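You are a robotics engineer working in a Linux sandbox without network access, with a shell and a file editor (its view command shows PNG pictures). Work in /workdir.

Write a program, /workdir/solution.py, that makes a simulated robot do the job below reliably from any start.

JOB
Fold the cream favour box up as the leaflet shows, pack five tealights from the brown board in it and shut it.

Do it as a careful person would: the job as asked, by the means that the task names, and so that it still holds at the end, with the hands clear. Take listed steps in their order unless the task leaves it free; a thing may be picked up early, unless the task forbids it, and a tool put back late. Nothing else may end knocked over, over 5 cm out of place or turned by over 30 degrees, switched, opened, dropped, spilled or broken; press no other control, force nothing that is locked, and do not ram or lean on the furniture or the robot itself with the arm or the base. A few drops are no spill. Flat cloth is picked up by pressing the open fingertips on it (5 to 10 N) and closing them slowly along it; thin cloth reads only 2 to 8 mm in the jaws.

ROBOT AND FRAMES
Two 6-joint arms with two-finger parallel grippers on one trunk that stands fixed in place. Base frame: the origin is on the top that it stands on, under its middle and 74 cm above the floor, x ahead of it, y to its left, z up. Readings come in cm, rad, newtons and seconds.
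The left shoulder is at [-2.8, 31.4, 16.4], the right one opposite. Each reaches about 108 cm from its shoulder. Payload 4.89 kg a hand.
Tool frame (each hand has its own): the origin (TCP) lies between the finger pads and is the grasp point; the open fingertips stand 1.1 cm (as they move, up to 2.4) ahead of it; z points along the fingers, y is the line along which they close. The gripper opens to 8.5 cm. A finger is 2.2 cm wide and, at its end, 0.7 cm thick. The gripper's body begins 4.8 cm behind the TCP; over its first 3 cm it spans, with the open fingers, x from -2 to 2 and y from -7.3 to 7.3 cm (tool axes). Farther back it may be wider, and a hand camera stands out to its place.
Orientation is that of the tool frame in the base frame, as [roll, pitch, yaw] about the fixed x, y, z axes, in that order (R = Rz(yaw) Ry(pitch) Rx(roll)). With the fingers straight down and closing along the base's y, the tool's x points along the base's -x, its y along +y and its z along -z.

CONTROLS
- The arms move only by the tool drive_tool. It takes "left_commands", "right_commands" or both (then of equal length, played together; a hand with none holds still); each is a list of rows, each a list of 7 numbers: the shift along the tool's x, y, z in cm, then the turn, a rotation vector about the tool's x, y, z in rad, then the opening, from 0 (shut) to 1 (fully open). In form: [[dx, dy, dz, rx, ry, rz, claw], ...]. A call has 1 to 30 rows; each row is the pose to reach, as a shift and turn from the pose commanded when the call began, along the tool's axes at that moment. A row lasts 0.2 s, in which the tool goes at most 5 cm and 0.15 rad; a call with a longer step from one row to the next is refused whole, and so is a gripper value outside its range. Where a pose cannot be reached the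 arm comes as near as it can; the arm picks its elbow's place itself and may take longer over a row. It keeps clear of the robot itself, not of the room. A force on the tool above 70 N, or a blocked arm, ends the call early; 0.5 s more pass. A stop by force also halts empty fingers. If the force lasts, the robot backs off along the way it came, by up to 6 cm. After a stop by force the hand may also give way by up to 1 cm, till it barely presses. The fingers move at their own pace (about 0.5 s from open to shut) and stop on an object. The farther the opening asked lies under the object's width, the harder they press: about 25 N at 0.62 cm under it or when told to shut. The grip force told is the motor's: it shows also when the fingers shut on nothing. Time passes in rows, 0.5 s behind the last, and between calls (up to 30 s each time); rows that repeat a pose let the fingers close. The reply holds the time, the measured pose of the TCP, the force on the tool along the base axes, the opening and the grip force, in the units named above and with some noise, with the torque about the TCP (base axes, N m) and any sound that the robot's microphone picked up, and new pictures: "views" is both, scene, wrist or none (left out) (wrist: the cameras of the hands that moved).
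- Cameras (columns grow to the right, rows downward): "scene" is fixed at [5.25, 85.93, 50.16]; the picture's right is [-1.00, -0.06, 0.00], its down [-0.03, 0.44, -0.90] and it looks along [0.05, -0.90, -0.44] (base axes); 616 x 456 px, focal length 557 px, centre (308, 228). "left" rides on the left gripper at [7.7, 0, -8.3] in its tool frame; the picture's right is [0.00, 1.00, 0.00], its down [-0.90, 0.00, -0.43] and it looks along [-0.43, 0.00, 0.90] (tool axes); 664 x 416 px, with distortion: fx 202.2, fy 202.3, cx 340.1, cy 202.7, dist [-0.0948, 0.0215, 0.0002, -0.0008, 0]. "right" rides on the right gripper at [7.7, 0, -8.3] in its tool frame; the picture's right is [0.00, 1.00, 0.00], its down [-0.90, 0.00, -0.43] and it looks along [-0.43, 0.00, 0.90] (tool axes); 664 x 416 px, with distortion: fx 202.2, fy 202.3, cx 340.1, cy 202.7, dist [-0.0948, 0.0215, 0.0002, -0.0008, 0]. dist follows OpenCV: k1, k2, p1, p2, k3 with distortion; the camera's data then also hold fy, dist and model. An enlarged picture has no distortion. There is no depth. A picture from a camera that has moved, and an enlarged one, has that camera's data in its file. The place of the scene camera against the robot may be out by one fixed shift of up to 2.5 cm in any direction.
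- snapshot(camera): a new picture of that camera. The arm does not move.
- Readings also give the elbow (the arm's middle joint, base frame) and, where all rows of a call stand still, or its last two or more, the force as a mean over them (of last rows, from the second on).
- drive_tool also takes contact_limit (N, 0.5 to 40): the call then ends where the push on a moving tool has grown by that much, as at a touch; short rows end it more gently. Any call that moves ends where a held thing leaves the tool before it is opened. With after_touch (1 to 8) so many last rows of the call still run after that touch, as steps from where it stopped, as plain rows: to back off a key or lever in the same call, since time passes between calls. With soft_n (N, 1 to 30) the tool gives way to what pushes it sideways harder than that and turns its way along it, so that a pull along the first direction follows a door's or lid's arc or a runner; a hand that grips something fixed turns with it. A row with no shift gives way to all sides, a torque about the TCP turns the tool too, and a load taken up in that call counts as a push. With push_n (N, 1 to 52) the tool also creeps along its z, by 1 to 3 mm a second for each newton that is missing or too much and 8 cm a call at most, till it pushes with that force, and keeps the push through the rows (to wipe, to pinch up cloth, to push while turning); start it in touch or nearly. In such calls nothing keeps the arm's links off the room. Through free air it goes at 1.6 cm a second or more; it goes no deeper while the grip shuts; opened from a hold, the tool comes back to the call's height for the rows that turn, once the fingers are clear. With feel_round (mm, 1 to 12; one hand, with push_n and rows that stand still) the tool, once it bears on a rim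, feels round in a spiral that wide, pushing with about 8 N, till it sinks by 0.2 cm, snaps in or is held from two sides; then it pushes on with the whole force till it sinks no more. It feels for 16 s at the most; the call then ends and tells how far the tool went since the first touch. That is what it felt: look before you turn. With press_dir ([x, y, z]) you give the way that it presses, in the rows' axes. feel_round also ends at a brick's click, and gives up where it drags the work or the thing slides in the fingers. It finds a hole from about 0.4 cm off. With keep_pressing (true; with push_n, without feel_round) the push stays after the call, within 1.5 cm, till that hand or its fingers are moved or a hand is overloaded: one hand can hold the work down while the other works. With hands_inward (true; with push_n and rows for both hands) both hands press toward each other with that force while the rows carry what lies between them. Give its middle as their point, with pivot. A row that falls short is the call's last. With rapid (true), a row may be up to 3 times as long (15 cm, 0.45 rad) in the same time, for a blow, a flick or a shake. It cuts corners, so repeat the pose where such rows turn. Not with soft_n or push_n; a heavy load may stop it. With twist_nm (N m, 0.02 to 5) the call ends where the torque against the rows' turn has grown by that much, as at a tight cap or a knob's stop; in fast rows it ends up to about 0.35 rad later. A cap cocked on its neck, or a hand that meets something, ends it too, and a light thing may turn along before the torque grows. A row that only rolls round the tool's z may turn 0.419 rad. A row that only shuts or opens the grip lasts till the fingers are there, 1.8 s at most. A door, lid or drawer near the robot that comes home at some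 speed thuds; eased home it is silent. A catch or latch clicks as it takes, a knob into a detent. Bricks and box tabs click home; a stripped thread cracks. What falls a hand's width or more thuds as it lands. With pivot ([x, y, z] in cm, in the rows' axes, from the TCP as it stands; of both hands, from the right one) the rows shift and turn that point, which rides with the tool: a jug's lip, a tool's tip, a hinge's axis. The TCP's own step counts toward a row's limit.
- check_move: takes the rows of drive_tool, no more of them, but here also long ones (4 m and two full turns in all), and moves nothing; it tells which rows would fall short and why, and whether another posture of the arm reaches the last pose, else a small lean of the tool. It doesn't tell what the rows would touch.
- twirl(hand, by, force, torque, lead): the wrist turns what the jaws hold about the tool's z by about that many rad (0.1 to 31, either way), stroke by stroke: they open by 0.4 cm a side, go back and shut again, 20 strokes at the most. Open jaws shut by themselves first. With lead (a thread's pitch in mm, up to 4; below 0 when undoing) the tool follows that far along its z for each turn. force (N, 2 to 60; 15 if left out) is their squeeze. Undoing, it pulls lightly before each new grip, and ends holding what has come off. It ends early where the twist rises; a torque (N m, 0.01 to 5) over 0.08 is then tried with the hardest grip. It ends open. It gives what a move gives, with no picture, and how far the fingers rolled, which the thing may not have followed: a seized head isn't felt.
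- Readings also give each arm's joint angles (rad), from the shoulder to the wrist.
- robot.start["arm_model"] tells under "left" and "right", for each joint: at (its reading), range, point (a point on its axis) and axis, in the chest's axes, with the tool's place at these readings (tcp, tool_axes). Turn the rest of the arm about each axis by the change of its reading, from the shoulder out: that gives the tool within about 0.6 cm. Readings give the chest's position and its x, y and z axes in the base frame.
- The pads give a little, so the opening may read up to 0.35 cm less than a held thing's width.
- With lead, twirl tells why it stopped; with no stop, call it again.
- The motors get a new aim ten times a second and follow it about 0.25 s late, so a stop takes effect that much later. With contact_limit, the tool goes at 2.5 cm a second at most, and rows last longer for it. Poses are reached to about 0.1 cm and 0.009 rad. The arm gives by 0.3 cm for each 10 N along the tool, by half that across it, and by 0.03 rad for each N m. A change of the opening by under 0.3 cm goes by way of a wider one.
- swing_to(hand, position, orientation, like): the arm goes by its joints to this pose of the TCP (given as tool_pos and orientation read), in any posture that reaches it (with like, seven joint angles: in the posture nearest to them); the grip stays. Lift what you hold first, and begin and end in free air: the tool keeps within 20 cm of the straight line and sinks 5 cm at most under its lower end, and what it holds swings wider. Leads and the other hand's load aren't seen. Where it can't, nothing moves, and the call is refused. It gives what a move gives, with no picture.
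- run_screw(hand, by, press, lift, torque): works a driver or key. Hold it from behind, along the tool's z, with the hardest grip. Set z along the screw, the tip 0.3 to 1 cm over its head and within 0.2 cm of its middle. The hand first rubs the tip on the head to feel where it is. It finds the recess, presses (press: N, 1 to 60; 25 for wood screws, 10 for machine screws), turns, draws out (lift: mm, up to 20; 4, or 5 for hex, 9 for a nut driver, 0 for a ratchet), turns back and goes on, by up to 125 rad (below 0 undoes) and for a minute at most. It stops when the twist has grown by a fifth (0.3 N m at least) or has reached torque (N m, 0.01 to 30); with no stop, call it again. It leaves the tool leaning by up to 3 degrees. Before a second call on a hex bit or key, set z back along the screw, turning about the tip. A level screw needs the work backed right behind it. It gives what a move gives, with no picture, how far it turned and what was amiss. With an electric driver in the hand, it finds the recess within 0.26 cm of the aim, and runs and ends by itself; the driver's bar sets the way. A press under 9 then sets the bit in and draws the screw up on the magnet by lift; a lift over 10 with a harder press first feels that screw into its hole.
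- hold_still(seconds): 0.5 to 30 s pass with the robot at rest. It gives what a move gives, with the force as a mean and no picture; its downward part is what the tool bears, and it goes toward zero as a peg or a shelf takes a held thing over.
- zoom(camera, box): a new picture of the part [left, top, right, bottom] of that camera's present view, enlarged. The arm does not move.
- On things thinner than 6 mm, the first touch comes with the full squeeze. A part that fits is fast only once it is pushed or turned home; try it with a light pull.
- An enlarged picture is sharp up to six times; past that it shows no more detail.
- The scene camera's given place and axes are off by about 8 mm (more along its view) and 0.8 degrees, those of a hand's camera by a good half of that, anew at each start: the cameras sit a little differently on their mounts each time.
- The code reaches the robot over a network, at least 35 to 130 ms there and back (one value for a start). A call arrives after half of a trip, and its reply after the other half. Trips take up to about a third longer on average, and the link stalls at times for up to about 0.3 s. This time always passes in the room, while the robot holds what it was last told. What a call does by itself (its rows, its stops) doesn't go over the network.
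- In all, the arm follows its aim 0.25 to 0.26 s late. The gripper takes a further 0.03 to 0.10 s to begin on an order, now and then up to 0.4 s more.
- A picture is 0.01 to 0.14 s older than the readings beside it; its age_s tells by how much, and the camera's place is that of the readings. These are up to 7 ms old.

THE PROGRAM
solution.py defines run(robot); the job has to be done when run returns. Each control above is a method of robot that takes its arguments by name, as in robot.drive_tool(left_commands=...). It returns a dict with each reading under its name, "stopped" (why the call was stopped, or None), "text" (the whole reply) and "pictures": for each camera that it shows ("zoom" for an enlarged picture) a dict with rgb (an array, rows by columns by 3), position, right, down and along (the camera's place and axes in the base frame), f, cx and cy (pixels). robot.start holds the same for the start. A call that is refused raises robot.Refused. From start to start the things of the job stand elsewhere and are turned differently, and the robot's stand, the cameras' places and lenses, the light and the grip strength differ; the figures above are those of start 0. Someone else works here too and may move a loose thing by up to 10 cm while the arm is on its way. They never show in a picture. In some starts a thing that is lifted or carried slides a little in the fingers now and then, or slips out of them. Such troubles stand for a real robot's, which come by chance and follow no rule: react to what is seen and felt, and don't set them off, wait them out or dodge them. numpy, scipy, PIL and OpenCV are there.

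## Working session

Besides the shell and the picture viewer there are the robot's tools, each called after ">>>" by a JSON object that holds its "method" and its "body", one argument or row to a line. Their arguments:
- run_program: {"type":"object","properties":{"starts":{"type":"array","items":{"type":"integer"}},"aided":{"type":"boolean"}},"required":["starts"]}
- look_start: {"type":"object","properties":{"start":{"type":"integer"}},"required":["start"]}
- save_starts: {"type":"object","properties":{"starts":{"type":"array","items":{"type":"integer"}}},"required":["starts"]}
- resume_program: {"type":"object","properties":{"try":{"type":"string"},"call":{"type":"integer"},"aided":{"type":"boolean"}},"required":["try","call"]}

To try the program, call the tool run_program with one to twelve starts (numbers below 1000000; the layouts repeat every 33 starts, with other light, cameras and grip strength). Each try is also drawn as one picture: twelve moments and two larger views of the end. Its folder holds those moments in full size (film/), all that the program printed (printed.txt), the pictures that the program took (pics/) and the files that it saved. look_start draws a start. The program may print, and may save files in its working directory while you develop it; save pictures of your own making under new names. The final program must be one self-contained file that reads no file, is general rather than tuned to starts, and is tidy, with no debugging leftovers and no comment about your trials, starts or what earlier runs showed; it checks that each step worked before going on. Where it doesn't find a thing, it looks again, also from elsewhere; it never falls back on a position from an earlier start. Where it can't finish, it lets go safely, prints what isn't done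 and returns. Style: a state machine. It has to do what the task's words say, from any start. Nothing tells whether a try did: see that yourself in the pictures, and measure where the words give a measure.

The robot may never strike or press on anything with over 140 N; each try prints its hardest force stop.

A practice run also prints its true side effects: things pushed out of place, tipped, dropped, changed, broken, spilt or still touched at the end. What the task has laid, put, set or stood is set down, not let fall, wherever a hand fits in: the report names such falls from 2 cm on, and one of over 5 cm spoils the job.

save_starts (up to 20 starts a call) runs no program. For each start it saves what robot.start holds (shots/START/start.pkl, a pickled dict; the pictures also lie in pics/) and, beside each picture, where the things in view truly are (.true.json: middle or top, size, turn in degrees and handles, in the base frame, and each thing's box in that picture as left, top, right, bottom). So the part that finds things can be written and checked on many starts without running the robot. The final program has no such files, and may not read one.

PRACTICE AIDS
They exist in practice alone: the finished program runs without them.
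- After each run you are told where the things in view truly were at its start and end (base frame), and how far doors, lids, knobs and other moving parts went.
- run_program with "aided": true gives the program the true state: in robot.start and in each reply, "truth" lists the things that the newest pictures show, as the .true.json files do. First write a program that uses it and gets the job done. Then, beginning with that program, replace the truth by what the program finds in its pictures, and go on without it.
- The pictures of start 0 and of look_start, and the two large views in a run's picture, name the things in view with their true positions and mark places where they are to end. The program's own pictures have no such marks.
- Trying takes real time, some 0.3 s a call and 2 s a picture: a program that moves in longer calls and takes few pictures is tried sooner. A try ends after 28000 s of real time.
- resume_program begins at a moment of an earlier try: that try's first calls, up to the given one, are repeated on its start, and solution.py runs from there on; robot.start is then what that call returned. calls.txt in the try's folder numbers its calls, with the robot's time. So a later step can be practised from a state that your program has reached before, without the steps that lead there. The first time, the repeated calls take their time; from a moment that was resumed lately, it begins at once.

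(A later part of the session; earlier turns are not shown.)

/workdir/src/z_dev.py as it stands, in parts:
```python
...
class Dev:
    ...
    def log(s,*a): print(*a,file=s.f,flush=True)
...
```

>>> {"method": "run_program", "body": {
  "starts": [17,25,1,11],
  "aided": true
}}

```text
start 17: the program ran to its end; ended at 631 s after 290 calls; force stops 0; side effects: none; picture: runs/041_start17/film.png
truly, at the start (base frame, cm): cream favour box middle [20.5, 19.9, 0.2], turned 19.0 degrees; tealight middle [19.5, -22.5, 1.9], turned -9.0 degrees; cream favour box inside top [20.5, 20.1, 0.3], turned 19.0 degrees; tealight middle [12.7, -8.0, 1.9], turned 42.0 degrees; tealight middle [20.8, -4.2, 1.9], turned 59.0 degrees; tealight middle [27.7, -18.7, 1.9], turned 8.0 degrees; tealight middle [20.2, -13.4, 1.9], turned 25.0 degrees; box leaflet middle [47.2, 11.7, 13.3], turned -88.0 degrees; cream favour box right front ear middle [34.2, 14.8, 0.2], turned to -0.0 degrees (shut 90.0, open 0.0); cream favour box right side middle [31.2, 23.6, 0.2], turned to -0.0 degrees (shut 90.0, open 0.0); cream favour box right back ear middle [28.2, 32.4, 0.2], turned to 0.0 degrees (shut 90.0, open 0.0); brown board middle [20.2, -13.4, 0.5], turned 25.0 degrees; cream favour box front wall middle [23.5, 11.1, 0.2], turned to -0.0 degrees (shut 90.0, open 0.0); cream favour box wall top middle [24.5, 8.3, 0.2], turned to -0.0 degrees (shut 90.0, open 0.0); cream favour box inner wall middle [25.4, 5.5, 0.2], turned to 0.0 degrees (shut 90.0, open 0.0)
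truly, at the end (base frame, cm): cream favour box middle [9.8, 18.9, 0.2], turned 52.0 degrees; tealight middle [19.5, -22.5, 1.9], turned -9.0 degrees; cream favour box inside top [9.7, 19.0, 0.3], turned 52.0 degrees; tealight middle [12.7, -8.0, 1.9], turned 42.0 degrees; tealight middle [20.8, -4.2, 1.9], turned 59.0 degrees; tealight middle [27.7, -18.7, 1.9], turned 8.0 degrees; tealight middle [20.2, -13.4, 1.9], turned 25.0 degrees; cream favour box inner wall middle [16.4, 13.7, 7.2], turned to 11.9 degrees (shut 90.0, open 0.0); cream favour box right back ear middle [8.3, 27.4, 2.8], turned to 86.8 degrees (shut 90.0, open 0.0); cream favour box right side middle [15.2, 25.7, 2.8], turned to 90.6 degrees (shut 90.0, open 0.0); cream favour box wall top middle [17.5, 12.8, 4.7], turned to 56.5 degrees (shut 90.0, open 0.0); cream favour box right front ear middle [18.3, 19.4, 2.8], turned to 89.0 degrees (shut 90.0, open 0.0); cream favour box left back ear middle [1.2, 18.4, 2.8], turned to 87.3 degrees (shut 90.0, open 0.0); cream favour box front wall middle [16.3, 13.7, 2.3], turned to 51.9 degrees (shut 90.0, open 0.0); cream favour box left side middle [4.5, 12.1, 2.8], turned to 90.5 degrees (shut 90.0, open 0.0); cream favour box left front ear middle [11.3, 10.4, 2.8], turned to 88.2 degrees (shut 90.0, open 0.0)
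truly, parts that move: cream favour box right front ear turns from 90 (shut) to 0 (open) degrees: -0 at the start, -69.6 to 150 on the way, 89 at the end; cream favour box right side turns from 90 (shut) to 0 (open) degrees: -0 at the start, -0 to 158.2 on the way, 90.6 at the end; cream favour box right back ear turns from 90 (shut) to 0 (open) degrees: 0 at the start, -69.6 to 147.8 on the way, 86.8 at the end; cream favour box front wall turns from 90 (shut) to 0 (open) degrees: -0 at the start, -0.1 to 90.6 on the way, 51.9 at the end; cream favour box wall top turns from 90 (shut) to 0 (open) degrees: -0 at the start, -0 to 96.7 on the way, 56.5 at the end; cream favour box inner wall turns from 90 (shut) to 0 (open) degrees: 0 at the start, 0 to 25 on the way, 11.9 at the end; cream favour box back wall turns from 90 (shut) to 0 (open) degrees: -0 at the start, -0.4 to 0.3 on the way, -0 at the end; cream favour box left side turns from 90 (shut) to 0 (open) degrees: -0 at the start, -0 to 156 on the way, 90.5 at the end

start 25: the program ran to its end; ended at 518 s after 226 calls; force stops 0; side effects: none; picture: runs/041_start25/film.png
truly, at the start (base frame, cm): cream favour box middle [18.0, 27.5, 0.2], turned -8.0 degrees; tealight middle [19.5, -12.7, 1.9], turned 71.0 degrees; cream favour box inside top [18.1, 27.6, 0.3], turned -8.0 degrees; tealight middle [3.3, -21.2, 1.9], turned 105.0 degrees; tealight middle [3.5, -12.2, 1.9], turned 122.0 degrees; tealight middle [19.2, -21.7, 1.9], turned 54.0 degrees; tealight middle [11.4, -17.0, 1.9], turned 88.0 degrees; box leaflet middle [48.3, -0.5, 13.3], turned -93.0 degrees; cream favour box right front ear middle [27.9, 16.7, 0.2], turned to -0.0 degrees (shut 90.0, open 0.0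); cream favour box right side middle [29.2, 25.9, 0.2], turned to -0.0 degrees (shut 90.0, open 0.0)
truly, at the end (base frame, cm): cream favour box middle [27.0, -15.6, 2.1], turned 20.0 degrees; cream favour box inside top [27.0, -15.4, 2.2], turned 20.0 degrees; tealight middle [3.3, -21.2, 1.9], turned 105.0 degrees; tealight middle [3.5, -12.2, 1.9], turned 122.0 degrees; tealight middle [19.2, -21.7, 1.9], turned 54.0 degrees; tealight middle [11.4, -17.0, 1.9], turned 88.0 degrees; cream favour box lid flap middle [18.2, 9.3, 3.8], turned to 1.4 degrees (shut 90.0, open 0.0); cream favour box lid middle [20.9, 1.4, 2.9], turned to 5.5 degrees (shut 90.0, open 0.0); cream favour box left lid wing middle [11.5, -1.7, 5.1], turned to -0.0 degrees (shut 90.0, open 0.0); cream favour box right lid wing middle [30.1, 5.2, 0.7], turned to 0.9 degrees (shut 90.0, open 0.0); cream favour box back wall middle [23.8, -6.8, 2.2], turned to -0.3 degrees (shut 90.0, open 0.0); cream favour box right back ear middle [30.5, -6.7, 3.5], turned to 72.4 degrees (shut 90.0, open 0.0); cream favour box left back ear middle [20.1, -11.3, 6.0], turned to 86.2 degrees (shut 90.0, open 0.0); box leaflet middle [48.3, -0.5, 13.3], turned -93.0 degrees; cream favour box left side middle [19.6, -18.4, 6.6], turned to 89.6 degrees (shut 90.0, open 0.0); cream favour box right side middle [35.5, -12.5, 2.8], turned to 89.6 degrees (shut 90.0, open 0.0)
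truly, parts that move: cream favour box right front ear turns from 90 (shut) to 0 (open) degrees: -0 at the start, -61.1 to 150.1 on the way, 89.5 at the end; cream favour box right side turns from 90 (shut) to 0 (open) degrees: -0 at the start, -0 to 156 on the way, 89.6 at the end; cream favour box right back ear turns from 90 (shut) to 0 (open) degrees: 0 at the start, -62.6 to 149.5 on the way, 72.4 at the end; cream favour box front wall turns from 90 (shut) to 0 (open) degrees: -0 at the start, -0.1 to 90.5 on the way, 88.7 at the end; cream favour box back wall turns from 90 (shut) to 0 (open) degrees: -0 at the start, -0.7 to 0.9 on the way, -0.3 at the end; cream favour box wall top turns from 90 (shut) to 0 (open) degrees: -0 at the start, -0 to 97.7 on the way, 97.7 at the end; cream favour box inner wall turns from 90 (shut) to 0 (open) degrees: 0 at the start, 0 to 61 on the way, 55.1 at the end; cream favour box right lid wing turns from 90 (shut) to 0 (open) degrees: 0 at the start, 0 to 0.9 on the way, 0.9 at the end

start 1: the program ran to its end; ended at 948 s after 480 calls; force stops 0; side effects: none; picture: runs/041_start1/film.png
truly, at the start (base frame, cm): cream favour box middle [18.1, 16.4, 0.2], turned 149.0 degrees; tealight middle [8.1, -24.6, 1.9], turned -115.0 degrees; cream favour box inside top [18.0, 16.3, 0.3], turned 149.0 degrees; tealight middle [24.0, -26.8, 1.9], turned -64.0 degrees; tealight middle [16.7, -21.2, 1.9], turned -98.0 degrees; tealight middle [9.3, -15.7, 1.9], turned -132.0 degrees; tealight middle [25.2, -17.9, 1.9], turned -81.0 degrees; box leaflet middle [47.1, 3.3, 13.3], turned -95.0 degrees; cream favour box left side middle [27.8, 10.5, 0.2], turned to -0.0 degrees (shut 90.0, open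 0.0); cream favour box left front ear middle [32.6, 18.4, 0.2], turned to -0.0 degrees (shut 90.0, open 0.0); cream favour box left back ear middle [22.9, 2.7, 0.2], turned to 0.0 degrees (shut 90.0, open 0.0); cream favour box left lid wing middle [17.2, -4.6, 0.2], turned to 0.0 degrees (shut 90.0, open 0.0); cream favour box front wall middle [23.0, 24.4, 0.2], turned to -0.0 degrees (shut 90.0, open 0.0); cream favour box wall top middle [24.5, 26.9, 0.2], turned to -0.0 degrees (shut 90.0, open 0.0)
truly, at the end (base frame, cm): cream favour box middle [26.7, -0.8, 0.2], turned -4.0 degrees; tealight middle [8.1, -24.6, 1.9], turned -115.0 degrees; cream favour box inside top [26.8, -0.6, 0.3], turned -4.0 degrees; tealight middle [24.0, -26.8, 1.9], turned -64.0 degrees; tealight middle [16.7, -21.2, 1.9], turned -98.0 degrees; tealight middle [9.3, -15.7, 1.9], turned -132.0 degrees; tealight middle [25.2, -17.9, 1.9], turned -81.0 degrees; cream favour box lid flap middle [27.8, 13.2, 13.6], turned to 97.9 degrees (shut 90.0, open 0.0); cream favour box left lid wing middle [19.5, 12.0, 8.3], turned to 90.9 degrees (shut 90.0, open 0.0); cream favour box lid middle [27.8, 13.2, 7.3], turned to 54.0 degrees (shut 90.0, open 0.0); cream favour box right lid wing middle [35.8, 10.8, 8.3], turned to 91.2 degrees (shut 90.0, open 0.0); cream favour box left back ear middle [21.5, 5.8, 2.8], turned to 92.5 degrees (shut 90.0, open 0.0); cream favour box wall top middle [26.3, -7.1, 5.4], turned to 93.2 degrees (shut 90.0, open 0.0); cream favour box right back ear middle [32.9, 5.0, 2.8], turned to 92.7 degrees (shut 90.0, open 0.0); cream favour box left side middle [18.1, -0.1, 2.8], turned to 90.0 degrees (shut 90.0, open 0.0); cream favour box back wall middle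 [27.4, 8.5, 0.9], turned to 15.4 degrees (shut 90.0, open 0.0)
truly, parts that move: cream favour box left side turns from 90 (shut) to 0 (open) degrees: -0 at the start, -0 to 153.7 on the way, 90 at the end; cream favour box left front ear turns from 90 (shut) to 0 (open) degrees: -0 at the start, -54.8 to 149.8 on the way, 89.6 at the end; cream favour box left back ear turns from 90 (shut) to 0 (open) degrees: 0 at the start, -54.8 to 149.5 on the way, 92.5 at the end; cream favour box left lid wing turns from 90 (shut) to 0 (open) degrees: 0 at the start, 0 to 152.6 on the way, 90.9 at the end; cream favour box front wall turns from 90 (shut) to 0 (open) degrees: -0 at the start, -0.1 to 90.5 on the way, 89.5 at the end; cream favour box wall top turns from 90 (shut) to 0 (open) degrees: -0 at the start, -0 to 98.4 on the way, 93.2 at the end; cream favour box back wall turns from 90 (shut) to 0 (open) degrees: -0 at the start, -0.4 to 15.4 on the way, 15.4 at the end; cream favour box right side turns from 90 (shut) to 0 (open) degrees: -0 at the start, -0 to 154.9 on the way, 90.3 at the end

start 11: the program ran to its end; ended at 646 s after 306 calls; force stops 0; side effects: none; picture: runs/041_start11/film.png
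truly, at the start (base frame, cm): cream favour box middle [13.4, 22.5, 0.2], turned 3.0 degrees; tealight middle [6.8, -24.2, 1.9], turned -127.0 degrees; cream favour box inside top [13.4, 22.6, 0.3], turned 3.0 degrees; tealight middle [9.9, -15.7, 1.9], turned -144.0 degrees; tealight middle [21.9, -29.6, 1.9], turned -76.0 degrees; tealight middle [24.9, -21.1, 1.9], turned -93.0 degrees; box leaflet middle [47.9, 2.0, 13.3], turned -90.0 degrees; cream favour box right front ear middle [25.2, 13.9, 0.2], turned to -0.0 degrees (shut 90.0, open 0.0); brown board middle [15.9, -22.6, 0.5], turned -110.0 degrees; cream favour box inner wall middle [14.3, 7.2, 0.2], turned to 0.0 degrees (shut 90.0, open 0.0); cream favour box wall top middle [14.1, 10.2, 0.2], turned to -0.0 degrees (shut 90.0, open 0.0); cream favour box right side middle [24.7, 23.1, 0.2], turned to -0.0 degrees (shut 90.0, open 0.0)
truly, at the end (base frame, cm): cream favour box middle [22.3, 15.7, 0.2], turned 10.0 degrees; tealight middle [6.8, -24.2, 1.9], turned -127.0 degrees; cream favour box inside top [22.3, 15.9, 0.3], turned 10.0 degrees; tealight middle [9.9, -15.7, 1.9], turned -144.0 degrees; tealight middle [21.9, -29.6, 1.9], turned -76.0 degrees; tealight middle [24.9, -21.1, 1.9], turned -93.0 degrees; tealight middle [15.9, -22.6, 1.9], turned -110.0 degrees; cream favour box inner wall middle [23.7, 8.0, 6.8], turned to 26.6 degrees (shut 90.0, open 0.0); cream favour box left back ear middle [15.4, 21.0, 2.9], turned to 87.2 degrees (shut 90.0, open 0.0); cream favour box left side middle [13.7, 14.1, 2.8], turned to 88.3 degrees (shut 90.0, open 0.0); cream favour box left front ear middle [17.7, 8.4, 2.9], turned to 88.9 degrees (shut 90.0, open 0.0); cream favour box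 wall top middle [24.1, 6.1, 4.7], turned to 57.1 degrees (shut 90.0, open 0.0); cream favour box right back ear middle [26.7, 23.1, 2.8], turned to 87.4 degrees (shut 90.0, open 0.0); cream favour box front wall middle [23.8, 7.5, 2.3], turned to 52.0 degrees (shut 90.0, open 0.0); cream favour box right side middle [30.7, 17.3, 2.8], turned to 91.0 degrees (shut 90.0, open 0.0); cream favour box right front ear middle [29.0, 10.4, 2.8], turned to 88.1 degrees (shut 90.0, open 0.0)
truly, parts that move: cream favour box right front ear turns from 90 (shut) to 0 (open) degrees: -0 at the start, -56.2 to 148 on the way, 88.1 at the end; cream favour box inner wall turns from 90 (shut) to 0 (open) degrees: 0 at the start, 0 to 52.3 on the way, 26.6 at the end; cream favour box wall top turns from 90 (shut) to 0 (open) degrees: -0 at the start, -0 to 97.8 on the way, 57.1 at the end; cream favour box right side turns from 90 (shut) to 0 (open) degrees: -0 at the start, -0 to 154.1 on the way, 91 at the end; cream favour box back wall turns from 90 (shut) to 0 (open) degrees: -0 at the start, -0.7 to 0.7 on the way, 0 at the end; cream favour box right back ear turns from 90 (shut) to 0 (open) degrees: 0 at the start, -56.2 to 149.4 on the way, 87.4 at the end; cream favour box front wall turns from 90 (shut) to 0 (open) degrees: -0 at the start, -0.1 to 90.6 on the way, 52 at the end; cream favour box left side turns from 90 (shut) to 0 (open) degrees: -0 at the start, -0 to 147.7 on the way, 88.3 at the end
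```

```bash
cd /workdir; cat > tools/lf.sh <<'EOF'
#!/bin/bash
cd /workdir; for d in $(ls -d runs/* | tail -$1); do echo "#### $d"; grep TROUBLE $d/log.txt | cut -c1-150; sed -n "/== $2/,\$p" $d/log.txt | grep -v "stop: .*by as much" | grep -Ev "${3:-plan |touch|preload|stroke|rest f|gripped|ear 50| shift| over f|== fold_flap| view}" | sed -e 's/  */ /g' -e 's/left/L/g; s/right/R/g; s/front/F/g; s/back/B/g; s/ wall//g; s/hf [0-9.]*//' | cut -c1-140 | uniq -w 50; done
EOF
chmod +x tools/lf.sh; tools/lf.sh 4 fold_front
```

```text
#### runs/041_start1
== fold_F
 [184] up f [1.9 0.2 2.3] w 0.0 z 7.84  inner=17.3 top=42.8 F=90.5 R F ear=90.2 L F ear=90.2 
 [188] crease f [-0.7 -1. 9. ] w 2.4 z 5.76  top=51.7 inner=10.9 
 [190] flat f [ 2. -0.7 5. ] w 2.54 z 4.84  top=60.6 F=81.7 
 [192] slid f [ 1.3 -0.5 4.2] w 3.49 z 4.7  top=55.9 F=90.0 
 [195] low f [-0.9 3.2 7.3] w 4.65 z 1.76  F=87.9 top=88.6 inner=15.7 
 stop: stopped in row 4 (R hand): the held thing L the tool; the commanded pose is now the measured one | [1.48 0.06 2.69 2.86 2.08 0.38] [1
 stop: stopped in row 1 (R hand): the held thing L the tool; the commanded pose is now the measured one | [1.48 0.06 2.69 2.88 2.08 0.38] [1
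 [220] shut f [-3. 1.5 7. ] w 3.79 z 1.93  top=93.2 F=86.0 
 [222] low f [6.2 1.4 6.7] w 3.96 z 1.68  F=90.5 top=95.2 inner=11.8 
 stop: stopped in row 4 (R hand): the held thing L the tool; the commanded pose is now the measured one | [1.48 0.06 2.69 2.89 2.07 0.38] [1
 stop: stopped in row 1 (R hand): the held thing L the tool; the commanded pose is now the measured one | [1.48 0.06 2.7 2.89 2.08 0.38] [1.
 [228] shut f [-2.7 -0.1 6.8] w 3.7 z 1.9  F=86.9 inner=13.5 
 [230] low f [ 6.8 -0.7 8.3] w 4.13 z 1.65  F=90.5 inner=10.9 
 stop: stopped in row 4 (R hand): the held thing L the tool; the commanded pose is now the measured one | [1.48 0.06 2.69 2.88 2.07 0.37] [1
 stop: stopped in row 1 (R hand): the held thing L the tool; the commanded pose is now the measured one | [1.48 0.06 2.69 2.88 2.08 0.38] [1
 [237] shut f [-2.5 2.6 6.8] w 3.85 z 1.92  F=86.6 inner=13.6 
 [239] low f [7.7 0.6 8.8] w 4.07 z 1.77  F=90.5 inner=10.9 
 stop: stopped in row 4 (R hand): the held thing L the tool; the commanded pose is now the measured one | [1.48 0.06 2.69 2.88 2.08 0.38] [1
 stop: stopped in row 1 (R hand): the held thing L the tool; the commanded pose is now the measured one | [1.47 0.06 2.7 2.88 2.08 0.37] [1.
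 [245] shut f [-2.8 -0.7 7.9] w 3.88 z 1.98  F=86.7 inner=12.7 
 [247] low f [5.7 1.8 9.3] w 3.95 z 1.79  F=90.5 inner=11.1 
 stop: stopped in row 4 (R hand): the held thing L the tool; the commanded pose is now the measured one | [1.48 0.06 2.69 2.87 2.09 0.38] [1
 stop: stopped in row 1 (R hand): the held thing L the tool; the commanded pose is now the measured one | [1.47 0.05 2.7 2.88 2.08 0.37] [1.
 [258] shut f [-2.8 -1.2 6.1] w 3.78 z 1.93  F=86.2 inner=14.5 
 stop: stopped in row 4 (R hand): the held thing L the tool; the commanded pose is now the measured one | [1.48 0.06 2.69 2.85 2.09 0.38] [1
 stop: stopped in row 2 (R hand): the held thing L the tool; the commanded pose is now the measured one | [1.48 0.06 2.7 2.88 2.09 0.38] [1.
 stop: stopped in row 1 (R hand): the held thing L the tool; the commanded pose is now the measured one | [1.47 0.06 2.7 2.88 2.08 0.37] [1.
 [263] down f [ 1.2 -4.5 13.3] w 4.25 z 1.49  top=93.2 inner=20.6 
 [265] loose f [-1. -3. 8.] w 4.11 z 1.45  top=96.2 inner=17.0 
 [268] home f [ -1.2 -10.3 26.5] w 0.0 z 5.56  top=94.6 F=61.3 
== fold_F
 [288] crease f [ 0.8 -1.2 3. ] w 2.2 z 5.9  top=78.7 F=90.2 
 [290] flat f [-0.8 0.4 9.7] w 2.23 z 5.43  top=97.4 inner=11.2 
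 [292] slid f [ 0.6 -0.9 4.7] w 3.02 z 5.03  top=95.6 
 [295] low f [-6.8 -3.9 22.5] w 3.89 z 2.5  top=98.4 inner=59.1 
 stop: stopped in row 1 (R hand): the held thing L the tool; the commanded pose is now the measured one | [ 1.49 0.09 2.68 2.87 2.12 -0.74] 
 [299] shut f [-12.9 6.4 30.2] w 1.86 z 2.91  top=96.1 inner=64.1 
 [301] low f [-0.3 -1.2 1.4] w 2.67 z 1.26  inner=61.5 
 [304] shut f [-0.5 0.3 -3.6] w 0.95 z 1.49  inner=105.1 top=75.2 
 note: heard: click, click
 [306] down f [-0.6 -4.4 9.1] w 0.95 z 1.32  inner=100.0 top=80.4 heard: click, click
 [308] loose f [ 0.6 -0.3 -0.2] w 2.67 z 1.15  
 [311] home f [-1.1 -8.2 28.8] w 0.0 z 5.69  top=94.6 inner=84.6 
== shut_lid
 [426] lid f [ 1.6 -1. -0.7] w 0.01 z 10.0 -1.0 lid=45.1 
 [429] lid 60 15 f [ 2.2 -0.4 0.8] w 0.01 z 12.63  lid=58.5 
 [431] lid 60 35 f [ 0.7 -0.6 0.8] w 0.01 z 14.77  lid=78.0 
 [433] lid 60 55 f [ 3.1 -0.9 2.3] w 0.01 z 15.21  R wing=95.5 lid=88.2 
 [435] lid 60 70 f [ 1.5 -1.5 0.2] w 0.01 z 14.18  R wing=109.7 lid=90.8 R B ear=147.7 
 [437] lid 70 75 f [-0. 0.5 1. ] w 0.01 z 12.06  lid=104.1 R B ear=161.1 
 [439] lid 80 80 f [-0.2 -0.2 -1.1] w 0.01 z 9.53  R B ear=94.1 R wing=91.4 
 [442] lid 85 85 f [-0.3 -0.5 -0.1] w 0.01 z 7.8 -0.3 
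 [445] lid 90 88 f [-0. 0.3 0.2] w 0.01 z 6.09  B=15.4 
 [448] lid press 0 0 f [-0.5 0.3 -0.3] w 0.01 z 5.82  
 [451] lid press -0.2 -0.3 f [ 0.5 -0.8 -0.3] w 0.01 z 5.47  
 [454] lid press -0.2 -0.6 f [-1. 0.9 -0.2] w 0.01 z 5.18  
 [457] lid press 0 0.5 f [ 0.6 -0.5 -0.1] w 0.01 z 6.32 -0.6 
 [460] lid press 0 2 f [-0.1 0.6 -0.2] w 0.01 z 7.74 -0.7 
 [463] lid press 0 -0.3 f [ 0.4 0.4 -0.4] w 0.01 z 5.46  
 [466] lid press -0.3 -0.9 f [-1. 0.3 0.1] w 0.01 z 4.87  
 [470] lid press 0 0.5 f [ 0.1 -0.2 -0.4] w 0.01 z 6.23 -0.2 
 [473] lid press 0 2 f [-0.2 0.4 0.3] w 0.01 z 7.73  
#### runs/041_start11
TROUBLE the front wall did not come upright
TROUBLE the front wall did not come upright
TROUBLE the front wall did not come upright
== fold_F
 [194] up f [2.3 1.1 1.7] w 0.01 z 8.12  inner=24.3 top=34.8 F=90.5 R F ear=90.3 L F ear=90.3 
 [198] crease f [ 1. -0.5 7.8] w 2.34 z 6.18  top=38.7 inner=16.7 
 [200] flat f [0.1 0.3 8.2] w 2.42 z 5.47  
 [202] slid f [3.8 1. 4.3] w 3.2 z 5.28  top=45.1 inner=21.1 
TROUBLE the F did not come upR
== fold_F
 [218] crease f [0.5 1.6 9.5] w 2.28 z 6.15  top=56.4 F=88.1 R F ear=89.5 
 [220] flat f [2.5 0.1 9.7] w 2.47 z 5.41  top=62.9 inner=17.9 F=78.4 
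 [222] slid f [-0.2 0.7 5. ] w 3.23 z 5.05  top=58.9 F=88.8 
 [225] low f [ 8. 2.9 18. ] w 3.79 z 2.29  top=81.9 F=90.6 inner=24.0 R F ear=94.5 L F ear=94.7 
 stop: stopped in row 4 (R hand): the held thing L the tool; the commanded pose is now the measured one | [ 0.26 -0.09 2.55 2.1 1.33 -1.92] 
 [229] shut f [-3.1 -1.6 5.7] w 3.52 z 2.17  top=88.0 F=86.6 L F ear=89.3 R F ear=89.3 
 [231] low f [10.6 -0.8 13.1] w 3.52 z 2.0  top=90.2 F=90.5 inner=20.3 L F ear=91.7 
 stop: stopped in row 4 (R hand): the held thing L the tool; the commanded pose is now the measured one | [ 0.26 -0.09 2.54 2.1 1.33 -1.92] 
 [235] shut f [-0.7 0.2 2.9] w 3.52 z 2.07  top=92.1 F=86.9 L F ear=89.4 
 [237] low f [14.1 -3. 13.8] w 3.52 z 1.97  F=90.5 inner=18.2 
 stop: stopped in row 4 (R hand): the held thing L the tool; the commanded pose is now the measured one | [ 0.26 -0.09 2.54 2.11 1.33 -1.91]
 [241] shut f [0.6 0.2 2.4] w 3.52 z 2.13  F=86.3 inner=22.4 
 [243] low f [12.4 -1.6 13.5] w 3.52 z 2.02  F=90.5 inner=17.2 L F ear=91.0 R F ear=90.9 
 stop: stopped in row 4 (R hand): the held thing L the tool; the commanded pose is now the measured one | [ 0.26 -0.09 2.54 2.11 1.33 -1.9 ]
 [247] shut f [-0.1 -1.7 1.1] w 3.52 z 2.15  F=86.3 inner=21.1 L F ear=89.4 
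 [249] low f [13.5 -3.2 10.6] w 3.52 z 2.02  F=90.5 inner=17.5 
 [252] shut f [-0.3 1.2 1.2] w 3.52 z 2.14  F=86.6 inner=20.7 
 [254] down f [ 1.5 -0.3 15.1] w 3.52 z 1.98  top=96.7 inner=16.2 R side=90.0 
 [256] loose f [-2.6 -3.5 10.8] w 3.52 z 1.98  
 [259] home f [ 4. -1.5 10.8] w 3.6 z 5.47  inner=18.9 top=92.9 F=58.7 L F ear=93.0 
== fold_F
 [277] crease f [0.3 0.8 2.6] w 3.56 z 6.0  inner=14.9 top=79.6 F=62.2 
 [279] flat f [ 1.2 -0.4 5.4] w 3.6 z 5.36  inner=17.2 top=91.8 F=64.3 L F ear=92.7 
 [281] slid f [ 2.7 -0.9 8.7] w 3.71 z 5.41  F=72.6 L F ear=100.2 
TROUBLE the F did not come upR
== fold_F
 [297] crease f [ 0.6 -1.5 3.6] w 2.21 z 6.17  top=75.9 F=88.5 R F ear=89.6 
 [299] flat f [-0.5 -0.6 8.8] w 2.23 z 5.68  top=96.4 inner=15.0 
 [301] slid f [-0.3 2.6 5.1] w 3.02 z 5.37  top=91.2 inner=17.1 F=90.4 
TROUBLE the F did not come upR
#### runs/041_start17
== fold_F
 [186] up f [ 1.4 -0.6 3.9] w 0.0 z 8.11  inner=16.5 top=40.5 F=90.5 L F ear=90.7 R F ear=90.2 
 [190] crease f [-0.7 -0.2 7.7] w 2.28 z 6.02  top=48.7 inner=9.6 
 [192] flat f [1.8 0.7 8. ] w 2.52 z 5.17  F=86.9 
 [194] slid f [-0.3 1.3 4.5] w 3.26 z 5.0  top=52.1 inner=12.8 F=89.9 
 [197] low f [ 4.2 0.6 13.4] w 3.89 z 2.11  top=85.0 inner=19.8 
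 stop: stopped in row 4 (R hand): the held thing L the tool; the commanded pose is now the measured one | [ 1.24 -0.24 2.72 2.45 1.76 1.27] 
 [201] shut f [-3.7 -3.5 8.4] w 3.48 z 2.15  top=90.2 F=86.6 L side=88.9 
 [203] low f [ 7.8 -4. 15.5] w 3.51 z 1.99  F=90.6 inner=18.2 R F ear=93.6 L F ear=94.2 
 [206] shut f [-2.3 -1.6 7. ] w 3.51 z 1.99  top=91.9 F=86.9 inner=20.0 R F ear=89.4 L F ear=89.4 
 [208] low f [ 9.5 -4. 14.1] w 3.51 z 1.92  top=89.7 F=90.5 R F ear=91.5 L F ear=94.0 
 [211] shut f [-1.4 -1.7 4.9] w 3.51 z 1.96  top=92.3 F=87.0 R F ear=89.4 L F ear=89.4 
 [213] low f [ 7.8 -1.2 10.8] w 3.51 z 1.86  top=90.1 F=90.5 L F ear=93.9 
 [216] shut f [-1.3 0. 5.6] w 3.51 z 1.91  top=92.9 F=87.0 L F ear=89.4 
 [218] low f [ 8.5 -3.6 11.9] w 3.51 z 1.84  top=90.6 F=90.5 L F ear=93.9 
 [221] shut f [-1.7 -2.8 3.4] w 3.51 z 1.9  top=92.9 F=87.0 L F ear=89.4 
 [223] down f [ 0.4 -6.4 14.3] w 3.51 z 1.79  
 [225] loose f [ 0.5 -7.4 12.8] w 3.51 z 1.79  
 [228] home f [0.6 1.7 4.9] w 3.57 z 5.16  inner=13.2 top=90.7 F=68.7 L F ear=95.1 
== fold_F
 [246] crease f [ 1.4 -1.4 4.3] w 3.57 z 5.83  top=77.0 F=74.1 
 [248] flat f [1.5 1.1 5.1] w 3.75 z 5.18  top=87.8 F=78.4 L F ear=90.6 
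 [250] slid f [ 1.7 -1.3 7.3] w 3.83 z 4.98  F=90.5 L side=88.9 L F ear=93.3 
 [253] low f [-0.8 0.5 7.7] w 8.03 z 2.81  top=94.4 inner=13.2 F=86.8 L F ear=89.4 
 stop: stopped in row 4 (R hand): the held thing L the tool; the commanded pose is now the measured one | [ 1.33 -0.18 2.69 2.42 1.9 1.45] [
 [257] shut f [ 1. 2.6 16.7] w 4.19 z 2.41  top=85.4 F=78.9 inner=25.0 R side=90.2 
 [259] low f [ 4.1 3.6 10.4] w 3.8 z 1.63  F=90.0 top=96.7 inner=14.7 L side=90.5 
 [262] shut f [-8.8 -2.1 5.3] w 3.75 z 1.73  F=86.1 top=91.9 inner=22.4 
 [264] low f [ 6.5 -2.6 12.5] w 3.8 z 1.67  F=90.3 top=93.8 inner=17.2 
 [267] shut f [-5.1 -3. 4.4] w 3.76 z 1.73  F=87.1 
 [269] low f [12.7 -2.8 12.4] w 3.76 z 1.65  F=90.5 
 [272] shut f [-6.3 0.2 3.5] w 3.76 z 1.71  F=87.1 
 [274] low f [14.3 -3.7 12.1] w 3.76 z 1.64  F=90.5 
 [277] shut f [-7.3 -1.9 5.8] w 3.76 z 1.67  F=87.2 
 [279] down f [-8.4 -0.8 19.4] w 3.76 z 1.67  inner=18.8 
 [281] loose f [-5.2 -1.9 18.5] w 3.76 z 1.67  
 [284] home f [ 8.4 -6.4 25.5] w 3.66 z 5.53  inner=16.5 F=59.5 
#### runs/041_start25
TROUBLE the front wall did not come upright
TROUBLE the front wall did not come upright
== fold_F
 [190] up f [ 2.2 -0.1 1.3] w 0.0 z 8.43  inner=13.9 top=40.9 F=90.5 L F ear=90.1 
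 [194] crease f [ 0.4 -2.6 8.5] w 2.2 z 6.61  top=55.2 inner=8.8 R F ear=90.1 
 [196] flat f [-0.8 1.7 8.8] w 2.2 z 5.88  top=90.1 R side=89.3 
 [198] slid f [1.6 1.4 4.6] w 3.03 z 5.65  top=87.2 
TROUBLE the F did not come upR
 stop: stopped in row 3 (R hand): the held thing L the tool; the commanded pose is now the measured one | [ 0.27 -0.31 2.59 2.16 1.28 -1.97]
== fold_F
 [215] crease f [1.6 1.3 3.7] w 2.18 z 6.08  top=73.6 inner=30.6 F=86.7 
 [217] flat f [-1.1 0.2 7.4] w 2.24 z 5.54  top=90.3 inner=37.4 
 [219] slid f [0.5 0.5 2.6] w 2.92 z 5.26  top=79.4 
 stop: stopped in row 3 (R hand): the held thing L the tool; the commanded pose is now the measured one | [ 0.21 -0.17 2.61 2.17 1.33 -2.4 ]
TROUBLE the F did not come upR
 stop: stopped in row 7 (R hand): the held thing L the tool; the commanded pose is now the measured one | heard: thud [ 0.39 -0.54 2.34 1.68
```

```bash
cd /workdir; ls; wc -l src/*; cat mk.sh; ls runs | tail -20
```

```text
__pycache__
e1.py
e10.py
e2.py
e3.py
e4.py
e5.py
e6.py
e7.py
e8.py
e9.py
kin0.py
lib0.py
lib1.py
mk.sh
ops1.py
ops2.py
pics
plan1.py
runs
shots
solution.py
src
start0
tmp
tools
  342 src/a_geom.py
  191 src/b_rig.py
   29 src/c_eyes.py
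  207 src/d_plan.py
  255 src/e_fold.py
   97 src/f_pack.py
   26 src/x1.py
    6 src/x2.py
   47 src/y_truth.py
   21 src/z_dev.py
 1221 total
#!/bin/bash
cd /workdir; cat src/a_geom.py src/b_rig.py src/c_eyes.py src/d_plan.py src/e_fold.py src/f_pack.py src/z_dev.py "$@" > solution.py; python3 -m pyflakes solution.py 2>/dev/null; python3 -m py_compile solution.py
036_start3
037_start1
037_start11
037_start14
037_start3
038_start1
038_start11
038_start17
039_start11
039_start17
039_start25
039_start4
040_start1
040_start11
040_start25
040_start4
041_start1
041_start11
041_start17
041_start25
```

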